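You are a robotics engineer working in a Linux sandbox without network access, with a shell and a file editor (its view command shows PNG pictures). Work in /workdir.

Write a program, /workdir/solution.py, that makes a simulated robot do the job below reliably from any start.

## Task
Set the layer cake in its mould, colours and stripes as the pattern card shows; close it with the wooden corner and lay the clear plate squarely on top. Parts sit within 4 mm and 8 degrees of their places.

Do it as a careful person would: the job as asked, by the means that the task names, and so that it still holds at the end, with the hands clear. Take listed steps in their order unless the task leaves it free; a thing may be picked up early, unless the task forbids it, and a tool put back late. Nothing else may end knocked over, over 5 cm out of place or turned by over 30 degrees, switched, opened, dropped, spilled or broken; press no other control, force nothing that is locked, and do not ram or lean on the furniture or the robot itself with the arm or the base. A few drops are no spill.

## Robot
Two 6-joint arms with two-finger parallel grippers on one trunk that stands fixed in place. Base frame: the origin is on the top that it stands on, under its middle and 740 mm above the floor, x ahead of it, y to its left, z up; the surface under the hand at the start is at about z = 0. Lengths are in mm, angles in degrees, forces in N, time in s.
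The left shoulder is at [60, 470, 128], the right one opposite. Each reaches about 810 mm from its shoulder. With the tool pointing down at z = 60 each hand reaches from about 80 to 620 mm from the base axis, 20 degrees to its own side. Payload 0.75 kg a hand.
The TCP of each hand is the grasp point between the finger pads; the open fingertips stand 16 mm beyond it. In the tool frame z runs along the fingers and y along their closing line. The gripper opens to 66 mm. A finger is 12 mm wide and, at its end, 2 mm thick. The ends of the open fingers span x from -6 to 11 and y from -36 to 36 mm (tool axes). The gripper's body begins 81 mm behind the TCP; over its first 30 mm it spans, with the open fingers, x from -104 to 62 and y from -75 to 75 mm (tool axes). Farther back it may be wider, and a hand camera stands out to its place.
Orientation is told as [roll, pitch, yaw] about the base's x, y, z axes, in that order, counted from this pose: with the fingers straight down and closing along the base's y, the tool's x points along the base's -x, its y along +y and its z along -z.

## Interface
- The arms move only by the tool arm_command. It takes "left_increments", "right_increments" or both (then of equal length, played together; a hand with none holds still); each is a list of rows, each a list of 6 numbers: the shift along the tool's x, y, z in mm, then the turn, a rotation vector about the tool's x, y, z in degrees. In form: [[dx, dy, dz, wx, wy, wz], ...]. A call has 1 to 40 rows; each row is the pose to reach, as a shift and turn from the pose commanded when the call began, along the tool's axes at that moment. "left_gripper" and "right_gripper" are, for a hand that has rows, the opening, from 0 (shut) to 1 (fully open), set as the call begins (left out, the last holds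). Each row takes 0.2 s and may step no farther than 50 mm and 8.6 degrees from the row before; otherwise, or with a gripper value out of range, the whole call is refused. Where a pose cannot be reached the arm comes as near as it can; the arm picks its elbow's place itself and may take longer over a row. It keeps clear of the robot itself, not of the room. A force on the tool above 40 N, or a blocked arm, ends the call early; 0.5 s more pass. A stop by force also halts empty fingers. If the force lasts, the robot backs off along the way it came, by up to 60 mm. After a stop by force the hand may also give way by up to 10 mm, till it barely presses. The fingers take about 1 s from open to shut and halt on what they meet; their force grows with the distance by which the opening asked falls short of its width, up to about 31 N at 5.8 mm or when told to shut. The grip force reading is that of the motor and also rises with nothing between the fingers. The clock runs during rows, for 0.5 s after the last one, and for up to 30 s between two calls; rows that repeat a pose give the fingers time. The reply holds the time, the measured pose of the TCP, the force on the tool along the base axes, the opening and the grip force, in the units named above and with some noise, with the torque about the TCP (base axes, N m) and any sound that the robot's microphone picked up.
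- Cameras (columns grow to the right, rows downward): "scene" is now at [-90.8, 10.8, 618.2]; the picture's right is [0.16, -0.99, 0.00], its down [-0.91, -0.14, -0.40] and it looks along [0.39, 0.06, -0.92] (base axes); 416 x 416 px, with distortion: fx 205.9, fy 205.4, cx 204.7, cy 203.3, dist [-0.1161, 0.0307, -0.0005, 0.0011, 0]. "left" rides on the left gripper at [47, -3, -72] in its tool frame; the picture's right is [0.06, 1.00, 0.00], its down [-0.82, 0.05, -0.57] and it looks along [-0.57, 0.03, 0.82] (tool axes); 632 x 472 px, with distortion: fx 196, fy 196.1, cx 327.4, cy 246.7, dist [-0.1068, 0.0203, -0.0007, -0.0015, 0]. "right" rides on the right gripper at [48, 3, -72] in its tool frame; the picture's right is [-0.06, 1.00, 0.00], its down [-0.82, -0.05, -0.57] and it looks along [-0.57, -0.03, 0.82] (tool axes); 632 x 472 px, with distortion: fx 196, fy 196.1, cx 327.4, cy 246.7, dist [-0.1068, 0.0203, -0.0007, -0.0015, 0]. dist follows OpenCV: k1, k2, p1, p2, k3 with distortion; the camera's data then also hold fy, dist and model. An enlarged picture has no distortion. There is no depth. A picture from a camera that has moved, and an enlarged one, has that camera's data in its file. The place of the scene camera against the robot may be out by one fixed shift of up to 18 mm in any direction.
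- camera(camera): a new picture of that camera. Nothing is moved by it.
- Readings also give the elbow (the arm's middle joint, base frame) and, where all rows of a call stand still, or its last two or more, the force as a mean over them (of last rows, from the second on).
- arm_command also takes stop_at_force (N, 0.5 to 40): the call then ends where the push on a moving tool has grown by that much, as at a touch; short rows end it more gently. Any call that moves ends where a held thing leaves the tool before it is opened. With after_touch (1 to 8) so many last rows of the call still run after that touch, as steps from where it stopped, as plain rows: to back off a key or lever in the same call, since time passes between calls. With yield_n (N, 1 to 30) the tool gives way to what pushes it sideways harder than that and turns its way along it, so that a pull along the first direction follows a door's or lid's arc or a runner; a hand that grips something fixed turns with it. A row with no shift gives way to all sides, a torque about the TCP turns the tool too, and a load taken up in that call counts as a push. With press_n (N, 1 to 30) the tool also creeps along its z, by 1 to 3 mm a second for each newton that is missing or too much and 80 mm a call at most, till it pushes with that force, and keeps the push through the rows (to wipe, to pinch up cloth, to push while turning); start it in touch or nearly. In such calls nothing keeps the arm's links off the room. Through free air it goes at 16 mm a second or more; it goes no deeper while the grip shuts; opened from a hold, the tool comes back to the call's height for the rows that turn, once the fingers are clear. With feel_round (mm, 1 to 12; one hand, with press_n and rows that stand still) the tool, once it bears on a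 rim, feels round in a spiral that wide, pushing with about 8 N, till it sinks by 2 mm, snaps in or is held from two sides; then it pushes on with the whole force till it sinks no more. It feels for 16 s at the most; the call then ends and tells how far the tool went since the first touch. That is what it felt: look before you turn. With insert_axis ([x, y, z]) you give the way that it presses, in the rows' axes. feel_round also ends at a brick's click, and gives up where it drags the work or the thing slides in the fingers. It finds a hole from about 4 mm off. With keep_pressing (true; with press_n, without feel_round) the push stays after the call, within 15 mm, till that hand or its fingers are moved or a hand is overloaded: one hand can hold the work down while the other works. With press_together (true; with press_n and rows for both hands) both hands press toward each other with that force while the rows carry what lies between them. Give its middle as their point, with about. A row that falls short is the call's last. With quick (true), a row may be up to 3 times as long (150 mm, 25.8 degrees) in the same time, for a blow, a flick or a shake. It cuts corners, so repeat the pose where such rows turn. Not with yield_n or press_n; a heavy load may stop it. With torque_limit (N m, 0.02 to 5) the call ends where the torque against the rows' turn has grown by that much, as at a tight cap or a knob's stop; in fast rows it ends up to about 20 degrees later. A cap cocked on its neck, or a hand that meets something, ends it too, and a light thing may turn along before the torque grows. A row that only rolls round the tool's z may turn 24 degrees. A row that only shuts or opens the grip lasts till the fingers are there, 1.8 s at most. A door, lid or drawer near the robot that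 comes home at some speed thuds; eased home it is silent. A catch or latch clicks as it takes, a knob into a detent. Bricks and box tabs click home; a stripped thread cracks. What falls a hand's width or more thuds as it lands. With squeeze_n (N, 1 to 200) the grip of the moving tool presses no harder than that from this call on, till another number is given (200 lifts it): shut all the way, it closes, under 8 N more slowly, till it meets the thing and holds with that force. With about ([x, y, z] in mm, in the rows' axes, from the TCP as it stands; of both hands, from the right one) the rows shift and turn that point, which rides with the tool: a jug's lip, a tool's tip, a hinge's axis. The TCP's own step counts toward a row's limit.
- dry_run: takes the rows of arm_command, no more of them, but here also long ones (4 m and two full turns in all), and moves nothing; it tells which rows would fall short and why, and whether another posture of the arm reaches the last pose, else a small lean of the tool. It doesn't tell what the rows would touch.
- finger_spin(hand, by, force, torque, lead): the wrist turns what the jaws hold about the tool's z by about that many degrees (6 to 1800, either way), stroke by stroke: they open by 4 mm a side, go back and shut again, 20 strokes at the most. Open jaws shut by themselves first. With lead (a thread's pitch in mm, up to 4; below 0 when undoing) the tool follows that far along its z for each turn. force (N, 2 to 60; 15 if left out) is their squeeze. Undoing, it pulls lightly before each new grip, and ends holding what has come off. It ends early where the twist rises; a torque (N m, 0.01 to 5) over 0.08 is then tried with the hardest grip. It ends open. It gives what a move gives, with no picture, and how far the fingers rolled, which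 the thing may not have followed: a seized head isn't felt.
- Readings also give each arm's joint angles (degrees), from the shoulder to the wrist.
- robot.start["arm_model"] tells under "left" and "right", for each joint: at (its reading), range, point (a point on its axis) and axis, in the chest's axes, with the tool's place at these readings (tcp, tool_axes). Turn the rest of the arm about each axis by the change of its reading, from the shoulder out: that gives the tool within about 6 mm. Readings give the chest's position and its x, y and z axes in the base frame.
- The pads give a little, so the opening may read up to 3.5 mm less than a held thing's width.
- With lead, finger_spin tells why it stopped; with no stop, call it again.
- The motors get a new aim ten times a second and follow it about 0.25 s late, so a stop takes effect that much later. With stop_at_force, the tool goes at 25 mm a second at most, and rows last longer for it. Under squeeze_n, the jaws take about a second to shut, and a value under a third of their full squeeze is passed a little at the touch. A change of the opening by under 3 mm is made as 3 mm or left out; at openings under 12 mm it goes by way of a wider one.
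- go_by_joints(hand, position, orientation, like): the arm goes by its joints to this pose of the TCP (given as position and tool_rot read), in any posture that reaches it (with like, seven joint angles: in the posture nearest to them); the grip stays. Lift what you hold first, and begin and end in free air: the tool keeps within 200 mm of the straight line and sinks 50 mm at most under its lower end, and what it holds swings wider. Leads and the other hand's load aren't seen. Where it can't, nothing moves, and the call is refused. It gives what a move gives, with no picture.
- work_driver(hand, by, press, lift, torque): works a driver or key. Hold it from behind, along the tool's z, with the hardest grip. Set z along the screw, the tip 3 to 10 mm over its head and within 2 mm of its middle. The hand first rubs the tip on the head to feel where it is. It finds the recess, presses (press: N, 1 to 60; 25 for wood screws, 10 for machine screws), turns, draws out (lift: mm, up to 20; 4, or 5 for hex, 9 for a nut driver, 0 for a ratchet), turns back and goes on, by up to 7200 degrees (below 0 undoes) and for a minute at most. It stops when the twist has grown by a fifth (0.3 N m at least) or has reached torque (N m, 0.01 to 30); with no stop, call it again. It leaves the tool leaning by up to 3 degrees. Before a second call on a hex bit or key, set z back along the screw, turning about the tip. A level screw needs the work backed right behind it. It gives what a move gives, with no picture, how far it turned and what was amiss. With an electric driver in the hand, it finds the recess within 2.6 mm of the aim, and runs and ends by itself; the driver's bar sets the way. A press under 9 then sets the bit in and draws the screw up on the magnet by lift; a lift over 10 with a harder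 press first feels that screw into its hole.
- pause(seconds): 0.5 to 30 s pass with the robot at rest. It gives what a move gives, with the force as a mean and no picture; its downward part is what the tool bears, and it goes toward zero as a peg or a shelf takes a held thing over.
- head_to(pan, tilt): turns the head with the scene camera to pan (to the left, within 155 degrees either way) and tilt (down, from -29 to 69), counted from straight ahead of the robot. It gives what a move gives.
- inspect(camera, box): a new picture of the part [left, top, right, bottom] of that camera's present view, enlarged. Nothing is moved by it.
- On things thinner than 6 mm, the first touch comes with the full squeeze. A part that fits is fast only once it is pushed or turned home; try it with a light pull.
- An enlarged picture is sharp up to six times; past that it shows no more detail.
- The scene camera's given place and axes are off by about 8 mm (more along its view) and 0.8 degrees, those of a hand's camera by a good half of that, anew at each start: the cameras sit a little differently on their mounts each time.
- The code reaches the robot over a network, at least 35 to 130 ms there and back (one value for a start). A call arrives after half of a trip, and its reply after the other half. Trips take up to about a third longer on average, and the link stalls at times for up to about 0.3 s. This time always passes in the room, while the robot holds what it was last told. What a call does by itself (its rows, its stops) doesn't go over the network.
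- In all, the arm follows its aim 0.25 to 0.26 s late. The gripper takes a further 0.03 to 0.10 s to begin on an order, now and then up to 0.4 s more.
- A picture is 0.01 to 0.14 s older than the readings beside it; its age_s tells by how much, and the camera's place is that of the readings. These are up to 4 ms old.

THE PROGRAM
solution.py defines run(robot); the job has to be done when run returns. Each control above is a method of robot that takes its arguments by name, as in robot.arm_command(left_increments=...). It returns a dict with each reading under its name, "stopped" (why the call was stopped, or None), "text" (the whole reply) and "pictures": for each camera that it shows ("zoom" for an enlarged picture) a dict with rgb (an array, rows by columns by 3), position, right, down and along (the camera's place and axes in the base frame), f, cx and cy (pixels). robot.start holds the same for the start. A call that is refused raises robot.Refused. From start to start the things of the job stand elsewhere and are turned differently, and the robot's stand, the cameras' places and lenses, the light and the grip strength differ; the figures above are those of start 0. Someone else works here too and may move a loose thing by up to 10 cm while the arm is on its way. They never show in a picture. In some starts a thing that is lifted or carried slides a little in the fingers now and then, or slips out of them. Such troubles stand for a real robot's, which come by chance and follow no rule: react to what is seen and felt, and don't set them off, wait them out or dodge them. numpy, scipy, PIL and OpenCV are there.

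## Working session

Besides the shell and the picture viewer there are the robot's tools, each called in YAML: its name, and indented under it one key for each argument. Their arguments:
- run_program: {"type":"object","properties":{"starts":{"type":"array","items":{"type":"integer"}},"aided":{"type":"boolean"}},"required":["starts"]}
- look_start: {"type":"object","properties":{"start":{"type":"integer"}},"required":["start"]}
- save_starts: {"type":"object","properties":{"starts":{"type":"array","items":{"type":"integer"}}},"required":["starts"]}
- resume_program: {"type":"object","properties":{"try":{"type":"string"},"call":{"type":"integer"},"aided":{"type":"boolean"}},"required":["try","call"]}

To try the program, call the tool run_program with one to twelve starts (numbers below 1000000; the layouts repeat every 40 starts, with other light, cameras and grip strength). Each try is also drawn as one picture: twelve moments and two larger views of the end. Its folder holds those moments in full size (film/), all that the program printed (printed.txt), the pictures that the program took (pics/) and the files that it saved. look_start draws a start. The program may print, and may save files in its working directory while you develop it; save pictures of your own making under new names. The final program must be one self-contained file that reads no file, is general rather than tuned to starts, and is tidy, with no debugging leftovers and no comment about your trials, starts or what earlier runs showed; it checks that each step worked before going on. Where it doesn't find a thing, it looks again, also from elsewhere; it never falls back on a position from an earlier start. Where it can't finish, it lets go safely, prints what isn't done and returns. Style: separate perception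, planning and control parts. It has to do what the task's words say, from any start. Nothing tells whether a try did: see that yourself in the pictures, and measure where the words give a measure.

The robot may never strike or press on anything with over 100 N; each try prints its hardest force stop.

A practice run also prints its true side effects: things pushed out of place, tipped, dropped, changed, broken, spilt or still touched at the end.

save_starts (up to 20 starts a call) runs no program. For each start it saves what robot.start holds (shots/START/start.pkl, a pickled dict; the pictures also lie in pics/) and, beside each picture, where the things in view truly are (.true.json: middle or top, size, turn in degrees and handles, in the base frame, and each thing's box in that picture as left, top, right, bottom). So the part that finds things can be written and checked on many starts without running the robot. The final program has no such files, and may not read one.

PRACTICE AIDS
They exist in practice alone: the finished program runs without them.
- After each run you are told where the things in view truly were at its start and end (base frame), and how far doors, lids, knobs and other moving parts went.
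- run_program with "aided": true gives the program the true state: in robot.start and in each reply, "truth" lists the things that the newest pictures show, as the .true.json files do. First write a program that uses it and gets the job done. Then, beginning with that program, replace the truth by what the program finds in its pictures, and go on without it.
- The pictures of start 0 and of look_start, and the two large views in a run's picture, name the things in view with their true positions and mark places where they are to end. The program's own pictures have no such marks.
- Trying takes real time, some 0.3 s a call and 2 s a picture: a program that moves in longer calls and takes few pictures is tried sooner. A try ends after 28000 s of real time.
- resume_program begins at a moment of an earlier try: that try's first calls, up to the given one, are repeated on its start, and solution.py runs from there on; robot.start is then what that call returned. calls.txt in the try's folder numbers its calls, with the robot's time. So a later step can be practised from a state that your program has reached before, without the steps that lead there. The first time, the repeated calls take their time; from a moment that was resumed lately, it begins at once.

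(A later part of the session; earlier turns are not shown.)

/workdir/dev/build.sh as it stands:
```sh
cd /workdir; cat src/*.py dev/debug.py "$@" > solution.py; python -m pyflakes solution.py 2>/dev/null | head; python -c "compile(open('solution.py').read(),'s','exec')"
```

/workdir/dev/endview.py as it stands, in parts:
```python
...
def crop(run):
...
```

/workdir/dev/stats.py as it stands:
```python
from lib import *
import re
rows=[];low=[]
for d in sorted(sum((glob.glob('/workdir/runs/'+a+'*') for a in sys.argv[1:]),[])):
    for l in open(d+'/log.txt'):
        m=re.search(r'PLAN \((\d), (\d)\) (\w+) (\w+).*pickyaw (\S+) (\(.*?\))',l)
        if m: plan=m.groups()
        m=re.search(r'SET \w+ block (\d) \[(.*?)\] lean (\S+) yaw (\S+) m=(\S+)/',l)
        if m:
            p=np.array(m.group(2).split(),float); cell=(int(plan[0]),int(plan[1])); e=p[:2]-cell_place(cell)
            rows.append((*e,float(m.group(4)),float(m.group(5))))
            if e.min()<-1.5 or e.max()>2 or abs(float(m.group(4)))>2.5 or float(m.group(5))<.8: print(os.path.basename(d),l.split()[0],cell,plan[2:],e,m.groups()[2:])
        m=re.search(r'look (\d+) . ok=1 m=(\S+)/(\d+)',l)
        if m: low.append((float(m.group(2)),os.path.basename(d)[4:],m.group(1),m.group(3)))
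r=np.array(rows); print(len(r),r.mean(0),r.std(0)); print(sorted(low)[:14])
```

```bash
cd /workdir; cat src/70_arm.py
```

```text
# ----------------------------------------------------------------------------------------------
# Control, part 1: moving a soft arm exactly
# ----------------------------------------------------------------------------------------------

class Drift:
    """The step from where a tool is read to where it truly is, learnt from its camera's pictures."""

    def __init__(self, chain):
        self.chain = chain
        self.state = np.zeros(self.causes(chain.rest).shape[1])
        self.spread = np.eye(len(self.state))
        self.latest, self.remainder = np.full(6, 1000.0), np.zeros(6)

    def causes(self, joints):
        """The steps that bent joints, a shifted map and a shifted camera would each make."""
        pose, jacobian = self.chain.forward(joints)
        place = pose[:3, 3] - (250, 0, 50)
        return np.hstack([jacobian * (1.3, 1.3, 1.3, 2.5, 2.5, 2.5), jacobian * (joints - self.chain.rest) * 0.007,
                          lever(place) * (7, 7, 2, 0.2, 0.2, 1), np.eye(6, 2) * place[:2] * 0.012,
                          np.kron(np.eye(2), pose[:3, :3]) * (3, 3, 3, 0.5, 0.5, 0.5)])

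    def at(self, joints):
        nearness = np.exp(-(norm(joints - self.latest) / 45) ** 4)
        return self.causes(joints) @ self.state + nearness * self.remainder

    def is_fresh(self, joints):
        """Whether the latest picture was taken near this posture."""
        return norm(joints - self.latest) < 25

    def forget_latest(self):
        self.latest = np.full(6, 1000.0)

    def learn(self, joints, step, doubt):
        causes = self.causes(joints)
        noise = 4 * doubt + np.diag([2.0, 2.0, 2.0, 0.5, 0.5, 0.5]) ** 2
        weight = np.linalg.inv(causes @ self.spread @ causes.T + noise)
        surprise = step - causes @ self.state
        gain = self.spread @ causes.T @ weight / max(1.0, surprise @ weight @ surprise / 30)
        self.state += gain @ surprise
        self.spread -= gain @ causes @ self.spread
        self.latest, self.remainder = joints, step - causes @ self.state


class Friction:
    """How far each joint comes to rest from its command: it sags, and it trails in either way."""

    def __init__(self):
        self.learnt = np.zeros((2, 6))
        self.recent = np.zeros((2, 6))

    def lag(self, way, radius):
        """way tells for each joint how it moves, from -1 through 0 (it is to stay) to 1."""
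        out = (radius - 400) / 100
        sag = np.array([0.0, 0.84 + 0.265 * out, 0.53 + 0.035 * out, 0.0, -0.05, 0.0])
        trail = np.array([0.14, 0.65 + 0.165 * out, 0.34 - 0.035 * out, 0.16, 0.18, 0.135])
        down, up = self.learnt + self.recent
        return sag - way * trail + (down * (1 - way) + up * (1 + way)) / 2

    def leave(self, degrees):
        """What was learnt lately holds only near that posture."""
        self.recent *= np.exp(-(degrees / 30) ** 2)

    def learn(self, way, miss):
        change = np.clip(miss, -0.3, 0.3) * np.array([way == -1, way == 1])
        self.learnt += 0.1 * change
        self.recent = np.clip(self.recent + 0.5 * change, -0.3, 0.3)


class Arm:
    """One arm. Goals are true poses of the point between its fingertips, with the tool's axes."""

    def __init__(self, robot, side):
        self.robot, self.side = robot, side
        self.chain = Chain(robot.start["arm_model"][side], robot.start["chest position"])
        self.drift, self.friction = Drift(self.chain), Friction()
        self.mount = inv(self.chain.tool) @ camera_pose(robot.start["pictures"][side])
        self.fingers = shift(z=16)
        self.aim = self.held = self.hold = self.source = None
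        self.note(robot.start)

    def note(self, reply):
        self.read = shift(*reply[self.side + "_position"])
        self.read[:3, :3] = Rotation.from_euler("xyz", reply[self.side + "_tool_rot"], degrees=True).as_matrix()
        self.read = self.read @ DOWN
        self.all_joints = list(reply[self.side + "_joint angles"])
        rounded = np.array(self.all_joints)[self.chain.turning]
        exact = self.chain.solve(self.read, rounded)
        self.joints = rounded if exact is None else exact
        self.gap = reply[self.side + "_finger_gap"]

    @property
    def tool(self):
        return nudged(self.read, self.drift.at(self.joints))

    @property
    def tip(self):
        return self.tool @ self.fingers

    def held_level(self):
        self.held.pose = self.tip @ self.hold
        return self.held.level

    def posture(self, goal, seed=None):
        """The joint angles, as read, that put the fingertips at the goal, or None."""
        tool = goal @ inv(self.fingers)
        joints = self.chain.solve(nudged(tool, -self.drift.at(self.joints)), seed)
        for _ in range(2):
            if joints is not None:
                joints = self.chain.solve(nudged(tool, -self.drift.at(joints)), joints)
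        return joints

    def anchor(self):
        """Makes the commanded pose a known one, at which the arm stays where it is."""
        self.aim = self.chain.forward(self.joints - self.friction.lag(np.zeros(6), self.chain.radius(self.read)))[0]
        angles = Rotation.from_matrix((self.aim @ DOWN)[:3, :3]).as_euler("xyz", degrees=True)
        try:
            self.note(self.robot.go_by_joints(hand=self.side, position=self.aim[:3, 3].tolist(),
                                              orientation=angles.tolist(), like=self.all_joints))
        except self.robot.Refused:
            self.aim = self.read

    def command(self, aims, **options):
        rows = [step_between(np.eye(4), inv(self.aim) @ aim).tolist() for aim in aims]
        try:
            reply = self.robot.arm_command(**{self.side + "_increments": rows}, **options)
        except self.robot.Refused as refusal:
            raise Trouble(f"a move of the {self.side} arm was refused: {refusal}") from refusal
        self.aim = aims[-1]
        self.note(reply)
        return reply

    def play(self, aims, gap=None, squeeze=None):
        options = {} if gap is None else {self.side + "_gripper": float(np.clip(gap / OPENING, 0, 1))}
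        if squeeze:
            options["squeeze_n"] = squeeze
        reply = self.command(aims, **options)
        short = [key for key in reply if key.startswith(self.side + " hand")]
        if reply["stopped"] or short:
            self.aim = None
            raise Trouble(f"the {self.side} arm was stopped: {reply['stopped'] or short[0]}")

    def course(self, goals, speed):
        """The joint angles, row by row, for straight and softly begun moves through the goals."""
        course = [self.joints]
        for goal in goals:
            first, last = course[-1], self.posture(goal, course[-1])
            if last is None or self.chain.room(last) < 1:
                raise Trouble(f"the {self.side} arm can't reach {goal[:3, 3].round()}")
            ends = np.array([(self.chain.forward(joints)[0] @ self.fingers)[:3, 3] for joints in (first, last)])
            spin = np.abs(last - first).max() + abs(last[0] - first[0])
            count = int(np.ceil(max(norm(ends[1] - ends[0]) / (0.2 * speed), spin / 4.5, 2)))
            for part in np.arange(1, count) / count:
                part = part * part * (3 - 2 * part)
                between = first + part * (last - first)
                pose = self.chain.forward(between)[0]
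                pose[:3, 3] = ends[0] + part * (ends[1] - ends[0])
                joints = self.chain.solve(pose @ inv(self.fingers), between)
                course.append(between if joints is None else joints)
            course.append(last)
        return course

    def follow(self, course, gap=None):
        """Runs through the joint angles, leading each joint by as much as it will lag."""
        if self.aim is None:
            self.anchor()
        self.friction.leave(norm(course[-1] - course[0]))
        way, aims = np.zeros(6), []
        for before, joints in zip(course, course[1:]):
            way = np.clip(way + (joints - before) / (0.025, 0.025, 0.04, 0.04, 0.04, 0.2), -1, 1)
            lag = self.friction.lag(way, self.chain.radius(self.chain.forward(joints)[0]))
            last, aim = aims[-1] if aims else self.aim, self.chain.forward(joints - lag)[0]
            step = step_between(last, aim)
            count = int(max(norm(step[:3]) / 48, norm(step[3:]) / 8.2)) + 1
            aims += [nudged(last, step * (k + 1) / count) for k in range(count)]
        while aims:
            count = next((k for k, aim in enumerate(aims[:40]) if norm(step_between(self.aim, aim)[3:]) > 150), 40)
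            self.play(aims[:count], gap)
            aims = aims[count:]
        self.friction.learn(way, self.joints - course[-1])

    def move(self, *goals, speed=110.0, gap=None):
        self.follow(self.course(goals, speed), gap)

    def is_at(self, goal, within, higher, lower, point):
        miss = apply(goal, point) - apply(self.tip, point)
        return norm(miss[:2]) <= within and -higher <= miss[2] <= lower

    def settle(self, goal, within=0.4, higher=1.0, lower=1.0, point=(0, 0, 0)):
        """Brings a point that rides with the fingertips to its place at the goal, or a little higher or lower.

        The big joints stick and slip, so small misses are made good by the wrist alone.
        """
        self.move(goal, speed=40.0)
        for _ in range(8):
            if self.is_at(goal, within, higher, lower, point):
                return
            miss = apply(goal, point) - apply(self.tip, point)
            if norm(miss[:2]) > 3 or norm(step_between(self.tip, goal)[3:]) > 2:
                self.move(goal, speed=40.0)
                continue
            pose, jacobian = self.chain.forward(self.joints)
            jacobian = lever(pose[:3, :3] @ apply(self.fingers, point)) @ jacobian
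            moving = [3, 4] if -higher <= miss[2] <= lower else [1, 3, 4]
            change = np.zeros(6)
            change[moving] = np.linalg.solve(jacobian[:len(moving), moving], miss[:len(moving)])
            self.follow([self.joints, self.joints + change / 2, self.joints + change])

    def press(self, goal, force):
        """Goes toward the goal till the push has grown by that force."""
        step = step_between(self.tip, goal)
        aims = [nudged(self.aim, step * part) for part in np.linspace(0, 1, 21)[1:]]
        self.command(aims, stop_at_force=force)
        self.aim = None

    def grip(self, gap, squeeze=None, rows=1):
        if self.aim is None:
            self.anchor()
        self.play([self.aim] * rows, gap, squeeze)
```

```bash
cd /workdir; python -c "
from PIL import Image
a=Image.open('runs/032_start29/film/04_915s.png'); print(a.size)
b=Image.open('runs/032_start29/film/11_1174s.png')
w,h=a.size
o=Image.new('RGB',(1200,600))
o.paste(a.crop((0,int(.1*h),int(.6*w),int(.7*h))).resize((600,600),Image.LANCZOS),(0,0))
o.paste(b.crop((0,int(.05*h),int(.5*w),int(.55*h))).resize((600,600),Image.LANCZOS),(600,0))
o.save('view/a.png')"
```

```text
(640, 400)
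```

View /workdir/view/a.png

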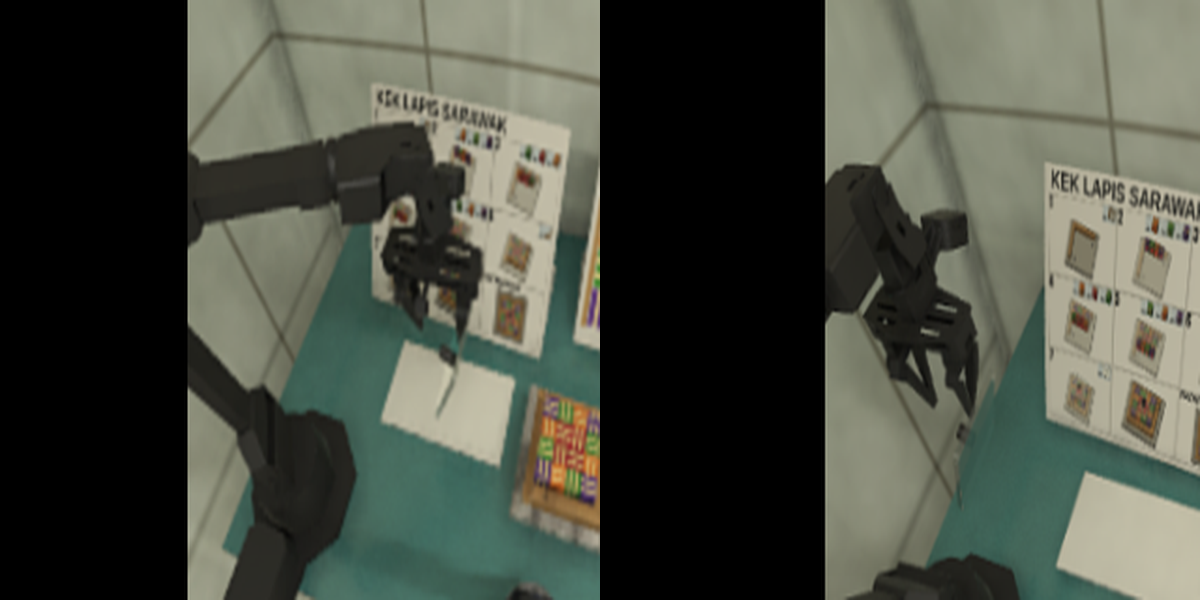

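```bash
cd /workdir; sh dev/build.sh; grep -c INJECT solution.py; wc -l solution.py
```

```text
0
2445 solution.py
```

run_program:
  starts: [40,41,42,43,44,45,46,47,48,49,50,51]

```text
start 40: the program ran to its end; ended at 829 s after 599 calls; force stops 0; side effects: none; picture: runs/033_start40/film.png
truly, at the start (base frame, mm): cake mould middle [161.0, 59.0, 26.0], turned -93.0 degrees; striped cake block middle [213.0, 359.0, 27.0], turned -5.0 degrees; striped cake block middle [348.0, -287.0, 27.0], turned -92.0 degrees; striped cake block middle [255.0, 223.0, 27.0], turned -103.0 degrees; striped cake block middle [225.0, 421.0, 27.0], turned -1.0 degrees; striped cake block middle [267.0, 285.0, 27.0], turned -97.0 degrees; striped cake block middle [298.0, -154.0, 27.0], turned -101.0 degrees; striped cake block middle [190.0, 235.0, 27.0], turned -7.0 degrees; striped cake block middle [364.0, -162.0, 27.0], turned 2.0 degrees; striped cake block middle [371.0, -99.0, 27.0], turned -103.0 degrees; striped cake block middle [283.0, -279.0, 27.0], turned -103.0 degrees; striped cake block middle [306.0, -91.0, 27.0], turned -10.0 degrees; striped cake block middle [356.0, -225.0, 27.0], turned -98.0 degrees; striped cake block middle [278.0, 347.0, 27.0], turned -93.0 degrees; striped cake block middle [202.0, 297.0, 27.0], turned -92.0 degrees; striped cake block middle [290.0, 409.0, 27.0], turned -96.0 degrees
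truly, at the end (base frame, mm): cake mould middle [161.0, 59.0, 26.0], turned -93.0 degrees; striped cake block middle [122.0, 102.0, 46.0], turned -3.0 degrees; striped cake block middle [173.0, 19.0, 46.0], turned -93.0 degrees; striped cake block middle [202.0, 43.0, 46.0], turned -93.0 degrees; striped cake block middle [205.0, 97.0, 46.0], turned 87.0 degrees; striped cake block middle [176.0, 100.0, 46.0], turned 177.0 degrees; striped cake block middle [175.0, 73.0, 46.0], turned -93.0 degrees; striped cake block middle [174.0, 46.0, 46.0], turned -3.0 degrees; striped cake block middle [119.0, 47.0, 46.0], turned -3.0 degrees; striped cake block middle [203.0, 70.0, 46.0], turned -3.0 degrees; striped cake block middle [146.0, 47.0, 46.0], turned -93.0 degrees; striped cake block middle [147.0, 74.0, 46.0], turned -3.0 degrees; striped cake block middle [120.0, 74.0, 46.0], turned -93.0 degrees; striped cake block middle [200.0, 16.0, 46.0], turned -3.0 degrees; striped cake block middle [146.0, 19.0, 46.0], turned 177.0 degrees; striped cake block middle [149.0, 101.0, 46.0], turned -93.0 degrees
The cake is set, closed and covered.

start 41: the program ran to its end; ended at 828 s after 608 calls; force stops 0; side effects: none; picture: runs/033_start41/film.png
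truly, at the start (base frame, mm): cake mould middle [255.0, -71.0, 26.0], turned -98.0 degrees; striped cake block middle [261.0, 266.0, 27.0], turned -6.0 degrees; striped cake block middle [287.0, -439.0, 27.0], turned -106.0 degrees; striped cake block middle [299.0, 129.0, 27.0], turned -104.0 degrees; striped cake block middle [274.0, 328.0, 27.0], turned -3.0 degrees; striped cake block middle [312.0, 191.0, 27.0], turned -99.0 degrees; striped cake block middle [272.0, -298.0, 27.0], turned -115.0 degrees; striped cake block middle [234.0, 143.0, 27.0], turned -8.0 degrees; striped cake block middle [333.0, -322.0, 27.0], turned -12.0 degrees; striped cake block middle [356.0, -263.0, 27.0], turned -118.0 degrees; striped cake block middle [226.0, -415.0, 27.0], turned -118.0 degrees; striped cake block middle [295.0, -239.0, 27.0], turned -25.0 degrees; striped cake block middle [310.0, -380.0, 27.0], turned -112.0 degrees; striped cake block middle [325.0, 252.0, 27.0], turned -94.0 degrees; striped cake block middle [247.0, 204.0, 27.0], turned -94.0 degrees; striped cake block middle [338.0, 314.0, 27.0], turned -97.0 degrees
truly, at the end (base frame, mm): cake mould middle [255.0, -71.0, 26.0], turned -98.0 degrees; striped cake block middle [210.0, -104.0, 46.0], turned 82.0 degrees; striped cake block middle [298.0, -63.0, 46.0], turned -8.0 degrees; striped cake block middle [216.0, -50.0, 46.0], turned -98.0 degrees; striped cake block middle [220.0, -23.0, 46.0], turned -8.0 degrees; striped cake block middle [275.0, -32.0, 46.0], turned 171.0 degrees; striped cake block middle [270.0, -60.0, 46.0], turned -98.0 degrees; striped cake block middle [239.0, -81.0, 46.0], turned 81.0 degrees; striped cake block middle [263.0, -114.0, 46.0], turned 82.0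 degrees; striped cake block middle [212.0, -77.0, 46.0], turned 172.0 degrees; striped cake block middle [243.0, -54.0, 46.0], turned 171.0 degrees; striped cake block middle [267.0, -87.0, 46.0], turned -8.0 degrees; striped cake block middle [295.0, -90.0, 46.0], turned -98.0 degrees; striped cake block middle [302.0, -36.0, 46.0], turned -99.0 degrees; striped cake block middle [237.0, -110.0, 46.0], turned -9.0 degrees; striped cake block middle [248.0, -27.0, 46.0], turned -99.0 degrees
Looking again, as the orange block isn't where it was.
The cake is set, closed and covered.

start 42: the program ran to its end; ended at 950 s after 679 calls; force stops 0; side effects: none; picture: runs/033_start42/film.png
truly, at the start (base frame, mm): cake mould middle [207.0, 11.0, 26.0], turned -89.0 degrees; striped cake block middle [212.0, 295.0, 27.0], turned 20.0 degrees; striped cake block middle [310.0, -372.0, 27.0], turned -97.0 degrees; striped cake block middle [306.0, 189.0, 27.0], turned -78.0 degrees; striped cake block middle [197.0, 356.0, 27.0], turned 23.0 degrees; striped cake block middle [291.0, 250.0, 27.0], turned -73.0 degrees; striped cake block middle [272.0, -235.0, 27.0], turned -106.0 degrees; striped cake block middle [242.0, 173.0, 27.0], turned 18.0 degrees; striped cake block middle [336.0, -249.0, 27.0], turned -3.0 degrees; striped cake block middle [349.0, -187.0, 27.0], turned -108.0 degrees; striped cake block middle [246.0, -359.0, 27.0], turned -108.0 degrees; striped cake block middle [285.0, -174.0, 27.0], turned -15.0 degrees; striped cake block middle [323.0, -311.0, 27.0], turned -103.0 degrees; striped cake block middle [276.0, 311.0, 27.0], turned -68.0 degrees; striped cake block middle [227.0, 234.0, 27.0], turned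 -68.0 degrees; striped cake block middle [261.0, 372.0, 27.0], turned -71.0 degrees
truly, at the end (base frame, mm): cake mould middle [207.0, 11.0, 26.0], turned -89.0 degrees; striped cake block middle [165.0, 53.0, 46.0], turned 1.0 degrees; striped cake block middle [166.0, -3.0, 46.0], turned 2.0 degrees; striped cake block middle [195.0, -30.0, 46.0], turned -178.0 degrees; striped cake block middle [249.0, -29.0, 46.0], turned -178.0 degrees; striped cake block middle [220.0, 54.0, 46.0], turned 1.0 degrees; striped cake block middle [220.0, 26.0, 46.0], turned -89.0 degrees; striped cake block middle [193.0, 25.0, 46.0], turned 1.0 degrees; striped cake block middle [222.0, -29.0, 46.0], turned 92.0 degrees; striped cake block middle [248.0, 27.0, 46.0], turned -179.0 degrees; striped cake block middle [193.0, -2.0, 46.0], turned -89.0 degrees; striped cake block middle [221.0, -2.0, 46.0], turned 2.0 degrees; striped cake block middle [166.0, 26.0, 46.0], turned -89.0 degrees; striped cake block middle [248.0, 55.0, 46.0], turned -89.0 degrees; striped cake block middle [249.0, 0.0, 46.0], turned 91.0 degrees; striped cake block middle [192.0, 52.0, 46.0], turned -89.0 degrees
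Looking again, as the right arm was stopped: stopped in row 23 (right hand): the held thing left the tool; the commanded pose is now the measured one.
The cake is set, closed and covered.

start 43: the program ran to its end; ended at 819 s after 588 calls; force stops 0; side effects: none; picture: runs/033_start43/film.png
truly, at the start (base frame, mm): cake mould middle [180.0, 41.0, 26.0], turned -100.0 degrees; striped cake block middle [219.0, 367.0, 27.0], turned 19.0 degrees; striped cake block middle [319.0, -324.0, 27.0], turned -83.0 degrees; striped cake block middle [313.0, 260.0, 27.0], turned -79.0 degrees; striped cake block middle [205.0, 428.0, 27.0], turned 23.0 degrees; striped cake block middle [298.0, 321.0, 27.0], turned -73.0 degrees; striped cake block middle [248.0, -201.0, 27.0], turned -92.0 degrees; striped cake block middle [248.0, 244.0, 27.0], turned 17.0 degrees; striped cake block middle [314.0, -198.0, 27.0], turned 11.0 degrees; striped cake block middle [312.0, -135.0, 27.0], turned -94.0 degrees; striped cake block middle [253.0, -327.0, 27.0], turned -94.0 degrees; striped cake block middle [246.0, -138.0, 27.0], turned -1.0 degrees; striped cake block middle [317.0, -261.0, 27.0], turned -89.0 degrees; striped cake block middle [284.0, 382.0, 27.0], turned -69.0 degrees; striped cake block middle [234.0, 306.0, 27.0], turned -68.0 degrees; striped cake block middle [269.0, 443.0, 27.0], turned -72.0 degrees
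truly, at the end (base frame, mm): cake mould middle [180.0, 41.0, 26.0], turned -100.0 degrees; striped cake block middle [213.0, -5.0, 46.0], turned 171.0 degrees; striped cake block middle [186.0, -1.0, 46.0], turned -99.0 degrees; striped cake block middle [142.0, 63.0, 46.0], turned -100.0 degrees; striped cake block middle [147.0, 90.0, 46.0], turned -10.0 degrees; striped cake block middle [201.0, 80.0, 46.0], turned -9.0 degrees; striped cake block middle [197.0, 52.0, 46.0], turned -99.0 degrees; striped cake block middle [170.0, 57.0, 46.0], turned -9.0 degrees; striped cake block middle [138.0, 37.0, 46.0], turned -10.0 degrees; striped cake block middle [223.0, 48.0, 46.0], turned -9.0 degrees; striped cake block middle [164.0, 30.0, 46.0], turned -99.0 degrees; striped cake block middle [191.0, 26.0, 46.0], turned -9.0 degrees; striped cake block middle [159.0, 4.0, 46.0], turned -9.0 degrees; striped cake block middle [228.0, 75.0, 46.0], turned -99.0 degrees; striped cake block middle [218.0, 22.0, 46.0], turned 81.0 degrees; striped cake block middle [174.0, 84.0, 46.0], turned -99.0 degrees
The cake is set, closed and covered.

start 44: the program ran to its end; ended at 871 s after 657 calls; force stops 0; side effects: none; picture: runs/033_start44/film.png
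truly, at the start (base frame, mm): cake mould middle [253.0, 59.0, 26.0], turned -76.0 degrees; striped cake block middle [272.0, 355.0, 27.0], turned 9.0 degrees; striped cake block middle [360.0, -340.0, 27.0], turned -84.0 degrees; striped cake block middle [346.0, 233.0, 27.0], turned -89.0 degrees; striped cake block middle [269.0, 418.0, 27.0], turned 13.0 degrees; striped cake block middle [342.0, 296.0, 27.0], turned -83.0 degrees; striped cake block middle [292.0, -215.0, 27.0], turned -93.0 degrees; striped cake block middle [280.0, 229.0, 27.0], turned 7.0 degrees; striped cake block middle [358.0, -214.0, 27.0], turned 10.0 degrees; striped cake block middle [357.0, -151.0, 27.0], turned -95.0 degrees; striped cake block middle [294.0, -341.0, 27.0], turned -95.0 degrees; striped cake block middle [291.0, -152.0, 27.0], turned -2.0 degrees; striped cake block middle [359.0, -277.0, 27.0], turned -90.0 degrees; striped cake block middle [338.0, 359.0, 27.0], turned -79.0 degrees; striped cake block middle [276.0, 292.0, 27.0], turned -78.0 degrees; striped cake block middle [335.0, 422.0, 27.0], turned -82.0 degrees
truly, at the end (base frame, mm): cake mould middle [253.0, 59.0, 26.0], turned -76.0 degrees; striped cake block middle [284.0, 110.0, 46.0], turned 104.0 degrees; striped cake block middle [217.0, 37.0, 46.0], turned 14.0 degrees; striped cake block middle [211.0, 63.0, 46.0], turned -77.0 degrees; striped cake block middle [204.0, 90.0, 46.0], turned 13.0 degrees; striped cake block middle [257.0, 103.0, 46.0], turned 13.0 degrees; striped cake block middle [263.0, 76.0, 46.0], turned -76.0 degrees; striped cake block middle [237.0, 70.0, 46.0], turned 13.0 degrees; striped cake block middle [290.0, 83.0, 46.0], turned 14.0 degrees; striped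 cake block middle [277.0, 24.0, 46.0], turned -76.0 degrees; striped cake block middle [243.0, 43.0, 46.0], turned -76.0 degrees; striped cake block middle [270.0, 50.0, 46.0], turned 14.0 degrees; striped cake block middle [250.0, 17.0, 46.0], turned 14.0 degrees; striped cake block middle [303.0, 30.0, 46.0], turned 14.0 degrees; striped cake block middle [296.0, 57.0, 46.0], turned 104.0 degrees; striped cake block middle [231.0, 96.0, 46.0], turned -77.0 degrees
The cake is set, closed and covered.

start 45: the program ran to its end; ended at 844 s after 610 calls; force stops 0; side effects: none; picture: runs/033_start45/film.png
truly, at the start (base frame, mm): cake mould middle [175.0, 44.0, 26.0], turned -79.0 degrees; striped cake block middle [207.0, 379.0, 27.0], turned 9.0 degrees; striped cake block middle [307.0, -318.0, 27.0], turned -72.0 degrees; striped cake block middle [278.0, 256.0, 27.0], turned -89.0 degrees; striped cake block middle [204.0, 442.0, 27.0], turned 12.0 degrees; striped cake block middle [276.0, 319.0, 27.0], turned -84.0 degrees; striped cake block middle [214.0, -210.0, 27.0], turned -81.0 degrees; striped cake block middle [212.0, 253.0, 27.0], turned 6.0 degrees; striped cake block middle [278.0, -195.0, 27.0], turned 22.0 degrees; striped cake block middle [264.0, -134.0, 27.0], turned -83.0 degrees; striped cake block middle [242.0, -333.0, 27.0], turned -83.0 degrees; striped cake block middle [200.0, -148.0, 27.0], turned 10.0 degrees; striped cake block middle [292.0, -256.0, 27.0], turned -78.0 degrees; striped cake block middle [273.0, 382.0, 27.0], turned -80.0 degrees; striped cake block middle [210.0, 316.0, 27.0], turned -79.0 degrees; striped cake block middle [270.0, 445.0, 27.0], turned -83.0 degrees
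truly, at the end (base frame, mm): cake mould middle [175.0, 44.0, 26.0], turned -79.0 degrees; striped cake block middle [127.0, 77.0, 46.0], turned 11.0 degrees; striped cake block middle [196.0, 7.0, 46.0], turned -79.0 degrees; striped cake block middle [169.0, 1.0, 46.0], turned -169.0 degrees; striped cake block middle [142.0, -4.0, 46.0], turned -79.0 degrees; striped cake block middle [132.0, 51.0, 46.0], turned -79.0 degrees; striped cake block middle [163.0, 29.0, 46.0], turned -79.0 degrees; striped cake block middle [191.0, 33.0, 46.0], turned 11.0 degrees; striped cake block middle [137.0, 24.0, 46.0], turned 11.0 degrees; striped cake block middle [213.0, 65.0, 46.0], turned 11.0 degrees; striped cake block middle [186.0, 60.0, 46.0], turned -79.0 degrees; striped cake block middle [158.0, 55.0, 46.0], turned 11.0 degrees; striped cake block middle [218.0, 38.0, 46.0], turned -79.0 degrees; striped cake block middle [208.0, 94.0, 46.0], turned -79.0 degrees; striped cake block middle [181.0, 88.0, 46.0], turned 11.0 degrees; striped cake block middle [153.0, 82.0, 46.0], turned -79.0 degrees
Looking again, as the green block isn't where it was.
The cake is set, closed and covered.

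start 46: the program ran to its end; ended at 868 s after 628 calls; force stops 0; side effects: none; picture: runs/033_start46/film.png
truly, at the start (base frame, mm): cake mould middle [166.0, 56.0, 26.0], turned -84.0 degrees; striped cake block middle [238.0, 344.0, 27.0], turned 21.0 degrees; striped cake block middle [364.0, -343.0, 27.0], turned -86.0 degrees; striped cake block middle [335.0, 240.0, 27.0], turned -77.0 degrees; striped cake block middle [221.0, 404.0, 27.0], turned 25.0 degrees; striped cake block middle [318.0, 300.0, 27.0], turned -71.0 degrees; striped cake block middle [300.0, -216.0, 27.0], turned -94.0 degrees; striped cake block middle [271.0, 222.0, 27.0], turned 19.0 degrees; striped cake block middle [366.0, -217.0, 27.0], turned 8.0 degrees; striped cake block middle [367.0, -154.0, 27.0], turned -97.0 degrees; striped cake block middle [298.0, -342.0, 27.0], turned -97.0 degrees; striped cake block middle [301.0, -153.0, 27.0], turned -4.0 degrees; striped cake block middle [365.0, -280.0, 27.0], turned -91.0 degrees; striped cake block middle [301.0, 361.0, 27.0], turned -67.0 degrees; striped cake block middle [254.0, 283.0, 27.0], turned -66.0 degrees; striped cake block middle [285.0, 422.0, 27.0], turned -70.0 degrees
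truly, at the end (base frame, mm): cake mould middle [166.0, 56.0, 26.0], turned -84.0 degrees; striped cake block middle [211.0, 21.0, 46.0], turned -173.0 degrees; striped cake block middle [206.0, 74.0, 46.0], turned 7.0 degrees; striped cake block middle [124.0, 66.0, 46.0], turned -84.0 degrees; striped cake block middle [121.0, 93.0, 46.0], turned 6.0 degrees; striped cake block middle [175.0, 100.0, 46.0], turned 6.0 degrees; striped cake block middle [178.0, 71.0, 46.0], turned -84.0 degrees; striped cake block middle [150.0, 69.0, 46.0], turned 6.0 degrees; striped cake block middle [184.0, 18.0, 46.0], turned 97.0 degrees; striped cake block middle [127.0, 38.0, 46.0], turned -174.0 degrees; striped cake block middle [153.0, 42.0, 46.0], turned -84.0 degrees; striped cake block middle [181.0, 44.0, 46.0], turned 6.0 degrees; striped cake block middle [156.0, 14.0, 46.0], turned 6.0 degrees; striped cake block middle [203.0, 102.0, 46.0], turned -84.0 degrees; striped cake block middle [209.0, 48.0, 46.0], turned 97.0 degrees; striped cake block middle [148.0, 96.0, 46.0], turned -84.0 degrees
Looking again, as the purple block isn't where it was.
The cake is set, closed and covered.

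start 47: the program ran to its end; ended at 918 s after 648 calls; force stops 0; side effects: none; picture: runs/033_start47/film.png
truly, at the start (base frame, mm): cake mould middle [183.0, 63.0, 26.0], turned -85.0 degrees; striped cake block middle [249.0, 362.0, 27.0], turned -5.0 degrees; striped cake block middle [274.0, -286.0, 27.0], turned -91.0 degrees; striped cake block middle [289.0, 226.0, 27.0], turned -103.0 degrees; striped cake block middle [261.0, 424.0, 27.0], turned -2.0 degrees; striped cake block middle [301.0, 288.0, 27.0], turned -98.0 degrees; striped cake block middle [223.0, -154.0, 27.0], turned -100.0 degrees; striped cake block middle [224.0, 239.0, 27.0], turned -7.0 degrees; striped cake block middle [288.0, -161.0, 27.0], turned 3.0 degrees; striped cake block middle [295.0, -98.0, 27.0], turned -102.0 degrees; striped cake block middle [209.0, -279.0, 27.0], turned -102.0 degrees; striped cake block middle [230.0, -91.0, 27.0], turned -10.0 degrees; striped cake block middle [281.0, -223.0, 27.0], turned -97.0 degrees; striped cake block middle [314.0, 349.0, 27.0], turned -94.0 degrees; striped cake block middle [237.0, 300.0, 27.0], turned -93.0 degrees; striped cake block middle [326.0, 411.0, 27.0], turned -96.0 degrees
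truly, at the end (base frame, mm): cake mould middle [183.0, 63.0, 26.0], turned -85.0 degrees; striped cake block middle [139.0, 100.0, 46.0], turned 5.0 degrees; striped cake block middle [224.0, 80.0, 46.0], turned 5.0 degrees; striped cake block middle [226.0, 53.0, 46.0], turned -85.0 degrees; striped cake block middle [222.0, 108.0, 46.0], turned 95.0 degrees; striped cake block middle [194.0, 105.0, 46.0], turned -175.0 degrees; striped cake block middle [196.0, 78.0, 46.0], turned -85.0 degrees; striped cake block middle [199.0, 51.0, 46.0], turned 5.0 degrees; striped cake block middle [144.0, 46.0, 46.0], turned 5.0 degrees; striped cake block middle [201.0, 24.0, 46.0], turned -85.0 degrees; striped cake block middle [171.0, 49.0, 46.0], turned -85.0 degrees; striped cake block middle [168.0, 76.0, 46.0], turned 5.0 degrees; striped cake block middle [141.0, 73.0, 46.0], turned -85.0 degrees; striped cake block middle [228.0, 26.0, 46.0], turned 5.0 degrees; striped cake block middle [173.0, 21.0, 46.0], turned -175.0 degrees; striped cake block middle [166.0, 103.0, 46.0], turned -85.0 degrees
The cake is set, closed and covered.

start 48: the program ran to its end; ended at 907 s after 724 calls; force stops 0; side effects: none; picture: runs/033_start48/film.png
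truly, at the start (base frame, mm): cake mould middle [223.0, 44.0, 26.0], turned -86.0 degrees; striped cake block middle [260.0, 373.0, 27.0], turned -3.0 degrees; striped cake block middle [302.0, -352.0, 27.0], turned -80.0 degrees; striped cake block middle [306.0, 239.0, 27.0], turned -101.0 degrees; striped cake block middle [269.0, 435.0, 27.0], turned 1.0 degrees; striped cake block middle [316.0, 301.0, 27.0], turned -95.0 degrees; striped cake block middle [227.0, -232.0, 27.0], turned -89.0 degrees; striped cake block middle [241.0, 249.0, 27.0], turned -5.0 degrees; striped cake block middle [293.0, -227.0, 27.0], turned 13.0 degrees; striped cake block middle [288.0, -164.0, 27.0], turned -92.0 degrees; striped cake block middle [236.0, -357.0, 27.0], turned -92.0 degrees; striped cake block middle [222.0, -169.0, 27.0], turned 1.0 degrees; striped cake block middle [297.0, -289.0, 27.0], turned -86.0 degrees; striped cake block middle [325.0, 363.0, 27.0], turned -91.0 degrees; striped cake block middle [250.0, 311.0, 27.0], turned -90.0 degrees; striped cake block middle [334.0, 426.0, 27.0], turned -94.0 degrees
truly, at the end (base frame, mm): cake mould middle [223.0, 44.0, 26.0], turned -86.0 degrees; striped cake block middle [179.0, 83.0, 46.0], turned 4.0 degrees; striped cake block middle [240.0, 4.0, 46.0], turned -85.0 degrees; striped cake block middle [266.0, 34.0, 46.0], turned -86.0 degrees; striped cake block middle [261.0, 89.0, 46.0], turned 94.0 degrees; striped cake block middle [233.0, 87.0, 46.0], turned -177.0 degrees; striped cake block middle [236.0, 59.0, 46.0], turned -86.0 degrees; striped cake block middle [208.0, 57.0, 46.0], turned 4.0 degrees; striped cake block middle [183.0, 28.0, 46.0], turned 4.0 degrees; striped cake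 block middle [264.0, 61.0, 46.0], turned -176.0 degrees; striped cake block middle [210.0, 30.0, 46.0], turned -86.0 degrees; striped cake block middle [238.0, 32.0, 46.0], turned 5.0 degrees; striped cake block middle [181.0, 55.0, 46.0], turned -86.0 degrees; striped cake block middle [267.0, 6.0, 46.0], turned 5.0 degrees; striped cake block middle [213.0, 2.0, 46.0], turned -174.0 degrees; striped cake block middle [206.0, 84.0, 46.0], turned -86.0 degrees
Looking again, as the left arm was stopped: stopped in row 6 (left hand): the held thing left the tool; the commanded pose is now the measured one.
The cake is set, closed and covered.

start 49: the program ran to its end; ended at 838 s after 639 calls; force stops 0; side effects: none; picture: runs/033_start49/film.png
truly, at the start (base frame, mm): cake mould middle [251.0, -21.0, 26.0], turned -87.0 degrees; striped cake block middle [245.0, 291.0, 27.0], turned -6.0 degrees; striped cake block middle [340.0, -395.0, 27.0], turned -59.0 degrees; striped cake block middle [284.0, 154.0, 27.0], turned -104.0 degrees; striped cake block middle [258.0, 353.0, 27.0], turned -2.0 degrees; striped cake block middle [297.0, 216.0, 27.0], turned -98.0 degrees; striped cake block middle [226.0, -310.0, 27.0], turned -68.0 degrees; striped cake block middle [219.0, 168.0, 27.0], turned -8.0 degrees; striped cake block middle [286.0, -281.0, 27.0], turned 35.0 degrees; striped cake block middle [258.0, -224.0, 27.0], turned -70.0 degrees; striped cake block middle [281.0, -423.0, 27.0], turned -70.0 degrees; striped cake block middle [199.0, -253.0, 27.0], turned 22.0 degrees; striped cake block middle [313.0, -338.0, 27.0], turned -65.0 degrees; striped cake block middle [310.0, 278.0, 27.0], turned -94.0 degrees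; striped cake block middle [232.0, 229.0, 27.0], turned -93.0 degrees; striped cake block middle [323.0, 339.0, 27.0], turned -97.0 degrees
truly, at the end (base frame, mm): cake mould middle [251.0, -21.0, 26.0], turned -87.0 degrees; striped cake block middle [213.0, -63.0, 46.0], turned -87.0 degrees; striped cake block middle [235.0, 21.0, 46.0], turned -87.0 degrees; striped cake block middle [263.0, 22.0, 46.0], turned -178.0 degrees; striped cake block middle [208.0, 19.0, 46.0], turned 3.0 degrees; striped cake block middle [210.0, -8.0, 46.0], turned 93.0 degrees; striped cake block middle [237.0, -6.0, 46.0], turned 3.0 degrees; striped cake block middle [239.0, -33.0, 46.0], turned -87.0 degrees; striped cake block middle [211.0, -35.0, 46.0], turned 3.0 degrees; striped cake block middle [269.0, -60.0, 46.0], turned -86.0 degrees; striped cake block middle [265.0, -6.0, 46.0], turned -86.0 degrees; striped cake block middle [267.0, -33.0, 46.0], turned 4.0 degrees; striped cake block middle [294.0, -31.0, 46.0], turned 93.0 degrees; striped cake block middle [291.0, 23.0, 46.0], turned -87.0 degrees; striped cake block middle [242.0, -62.0, 46.0], turned -176.0 degrees; striped cake block middle [293.0, -4.0, 46.0], turned 3.0 degrees
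The cake is set, closed and covered.

start 50: the program ran to its end; ended at 792 s after 586 calls; force stops 0; side effects: none; picture: runs/033_start50/film.png
truly, at the start (base frame, mm): cake mould middle [194.0, 68.0, 26.0], turned -93.0 degrees; striped cake block middle [276.0, 365.0, 27.0], turned -2.0 degrees; striped cake block middle [303.0, -289.0, 27.0], turned -80.0 degrees; striped cake block middle [323.0, 231.0, 27.0], turned -100.0 degrees; striped cake block middle [285.0, 427.0, 27.0], turned 1.0 degrees; striped cake block middle [332.0, 293.0, 27.0], turned -95.0 degrees; striped cake block middle [228.0, -169.0, 27.0], turned -89.0 degrees; striped cake block middle [257.0, 240.0, 27.0], turned -5.0 degrees; striped cake block middle [294.0, -164.0, 27.0], turned 13.0 degrees; striped cake block middle [289.0, -101.0, 27.0], turned -92.0 degrees; striped cake block middle [237.0, -294.0, 27.0], turned -92.0 degrees; striped cake block middle [223.0, -106.0, 27.0], turned 1.0 degrees; striped cake block middle [298.0, -226.0, 27.0], turned -86.0 degrees; striped cake block middle [341.0, 355.0, 27.0], turned -91.0 degrees; striped cake block middle [266.0, 303.0, 27.0], turned -90.0 degrees; striped cake block middle [350.0, 418.0, 27.0], turned -94.0 degrees
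truly, at the end (base frame, mm): cake mould middle [194.0, 68.0, 26.0], turned -93.0 degrees; striped cake block middle [155.0, 113.0, 46.0], turned -3.0 degrees; striped cake block middle [236.0, 81.0, 46.0], turned 178.0 degrees; striped cake block middle [235.0, 53.0, 46.0], turned -92.0 degrees; striped cake block middle [237.0, 108.0, 46.0], turned 87.0 degrees; striped cake block middle [209.0, 109.0, 46.0], turned 177.0 degrees; striped cake block middle [208.0, 82.0, 46.0], turned -93.0 degrees; striped cake block middle [181.0, 84.0, 46.0], turned -3.0 degrees; striped cake block middle [152.0, 59.0, 46.0], turned -3.0 degrees; striped cake block middle [206.0, 27.0, 46.0], turned -93.0 degrees; striped cake block middle [179.0, 57.0, 46.0], turned -93.0 degrees; striped cake block middle [207.0, 54.0, 46.0], turned -3.0 degrees; striped cake block middle [154.0, 86.0, 46.0], turned -93.0 degrees; striped cake block middle [233.0, 26.0, 46.0], turned -2.0 degrees; striped cake block middle [178.0, 30.0, 46.0], turned 177.0 degrees; striped cake block middle [182.0, 111.0, 46.0], turned -93.0 degrees
The cake is set, closed and covered.

start 51: the program ran to its end; ended at 847 s after 598 calls; force stops 0; side effects: none; picture: runs/033_start51/film.png
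truly, at the start (base frame, mm): cake mould middle [165.0, 58.0, 26.0], turned -89.0 degrees; striped cake block middle [278.0, 384.0, 27.0], turned -1.0 degrees; striped cake block middle [269.0, -359.0, 27.0], turned -94.0 degrees; striped cake block middle [328.0, 251.0, 27.0], turned -99.0 degrees; striped cake block middle [286.0, 446.0, 27.0], turned 2.0 degrees; striped cake block middle [336.0, 313.0, 27.0], turned -94.0 degrees; striped cake block middle [225.0, -224.0, 27.0], turned -103.0 degrees; striped cake block middle [263.0, 259.0, 27.0], turned -3.0 degrees; striped cake block middle [290.0, -235.0, 27.0], turned 0.0 degrees; striped cake block middle [300.0, -173.0, 27.0], turned -106.0 degrees; striped cake block middle [204.0, -349.0, 27.0], turned -105.0 degrees; striped cake block middle [235.0, -162.0, 27.0], turned -13.0 degrees; striped cake block middle [280.0, -297.0, 27.0], turned -100.0 degrees; striped cake block middle [344.0, 376.0, 27.0], turned -89.0 degrees; striped cake block middle [271.0, 321.0, 27.0], turned -89.0 degrees; striped cake block middle [352.0, 438.0, 27.0], turned -92.0 degrees
truly, at the end (base frame, mm): cake mould middle [165.0, 58.0, 26.0], turned -89.0 degrees; striped cake block middle [206.0, 101.0, 46.0], turned 91.0 degrees; striped cake block middle [207.0, 74.0, 46.0], turned 1.0 degrees; striped cake block middle [177.0, 100.0, 46.0], turned -179.0 degrees; striped cake block middle [123.0, 100.0, 46.0], turned 1.0 degrees; striped cake block middle [124.0, 72.0, 46.0], turned -89.0 degrees; striped cake block middle [179.0, 72.0, 46.0], turned -89.0 degrees; striped cake block middle [179.0, 46.0, 46.0], turned 1.0 degrees; striped cake block middle [124.0, 45.0, 46.0], turned 1.0 degrees; striped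 cake block middle [180.0, 19.0, 46.0], turned -89.0 degrees; striped cake block middle [152.0, 46.0, 46.0], turned -89.0 degrees; striped cake block middle [151.0, 74.0, 46.0], turned 1.0 degrees; striped cake block middle [207.0, 46.0, 46.0], turned 91.0 degrees; striped cake block middle [208.0, 19.0, 46.0], turned 1.0 degrees; striped cake block middle [152.0, 18.0, 46.0], turned -179.0 degrees; striped cake block middle [150.0, 101.0, 46.0], turned -89.0 degrees
Looking again, as the purple block isn't where it was.
The cake is set, closed and covered.
```

```bash
cd /workdir/dev; python endview.py 033; python stats.py 033; cat endview.py
```

```text
033_start40 364.8 (1, 3) ('right', 'green', '-1', '(0, 12.0, 0)') [ 0.1  -1.73] ('0.2', '0.0', '0.99')
033_start41 686.8 (3, 3) ('left', 'purple', '-6', '(90, 12.0, 8)') [-1.68  0.81] ('0.3', '-0.2', '0.98')
033_start41 724.5 (3, 3) ('left', 'purple', '-6', '(90, 12.0, 8)') [2.31 0.76] ('0.0', '-0.1', '0.91')
033_start42 738.4 (3, 1) ('right', 'orange', '-12', '(0, 12.0, 0)') [ 0.28 -2.72] ('0.1', '-0.4', '1.00')
033_start43 699.5 (3, 3) ('right', 'purple', '10', '(90, 12.0, 0)') [-1.56  0.13] ('0.2', '0.2', '1.00')
033_start44 268.0 (1, 0) ('left', 'orange', '-84', '(0, 0.0, 0)') [-0.67 -3.1 ] ('0.4', '0.1', '1.00')
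033_start44 364.4 (1, 2) ('right', 'red', '-3', '(0, 12.0, 0)') [ 0.53 -1.75] ('0.1', '-0.0', '0.96')
033_start47 560.8 (2, 2) ('right', 'red', '-13', '(0, 12.0, 0)') [ 0.74 -3.03] ('0.1', '0.3', '1.00')
033_start49 511.3 (2, 3) ('left', 'orange', '-4', '(270, 12.0, -8)') [-4.97  0.62] ('0.3', '-0.2', '0.99')
033_start49 549.3 (2, 3) ('left', 'orange', '-4', '(270, 12.0, -8)') [2.07 0.62] ('0.3', '0.4', '0.89')
033_start50 437.0 (2, 2) ('right', 'red', '-2', '(0, 12.0, 0)') [-0.29 -2.41] ('0.1', '-0.0', '0.99')
033_start50 619.3 (3, 2) ('right', 'green', '13', '(0, 12.0, 0)') [-0.84 -2.75] ('0.1', '0.0', '1.00')
033_start51 473.5 (2, 1) ('right', 'red', '-13', '(0, 12.0, 0)') [ 0.08 -3.43] ('0.2', '-0.1', '0.99')
201 [ 0.18  0.03 -0.07  0.98] [0.69 0.78 0.39 0.02]
[(0.6, 'start46', '33', '327'), (0.65, 'start41', '43', '471'), (0.65, 'start51', '5', '416'), (0.76, 'start41', '175', '1018'), (0.76, 'start47', '11', '157'), (0.79, 'start42', '27', '360'), (0.81, 'start45', '157', '860'), (0.82, 'start40', '81', '552'), (0.83, 'start40', '45', '252'), (0.83, 'start47', '10', '157'), (0.84, 'start41', '174', '929'), (0.84, 'start42', '123', '987'), (0.84, 'start45', '18', '197'), (0.85, 'start43', '170', '753')]
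from lib import *
def crop(run):
    fs=sorted(glob.glob(f'/workdir/runs/{run}/looks/*head.pkl'))
    v,sc=load_head(fs[-1][:-8]); im=np.clip(v.rgb[...,::-1],0,255).astype(np.uint8)
    v0,_=load_head(fs[0][:-8])
    m=sc.mould.pose
    g=np.mgrid[-100:100:.6,-100:100:.6]; P=np.dstack([-g[0],-g[1],np.full(g[0].shape,66.)])
    top=v.pick(im,v.project(apply(m,P)))
    cv2.putText(top,run,(4,14),0,.5,(0,0,0),2)
    for r in range(4):
        for c in range(4):
            col,ac=sc.pattern[r][c]; x,y=338+c*20,10+r*20
            if c==0 and r==0: top=np.hstack([top,np.full((top.shape[0],88,3),255,np.uint8)])
            cv2.rectangle(top,(x,y),(x+18,y+18),CAKE[col][::-1],-1)
            for k in (5,12): cv2.rectangle(top,*(((x,y+k),(x+18,y+k+1)) if ac else ((x+k,y),(x+k+1,y+18))),CREAM[::-1],-1)
    return top
if __name__=='__main__':
    runs=[os.path.basename(r) for a in sys.argv[1:] for r in sorted(glob.glob('/workdir/runs/'+a+'*'))]
    mont([crop(r) for r in runs],'/workdir/view/a.png',min(4,len(runs)),1)
```

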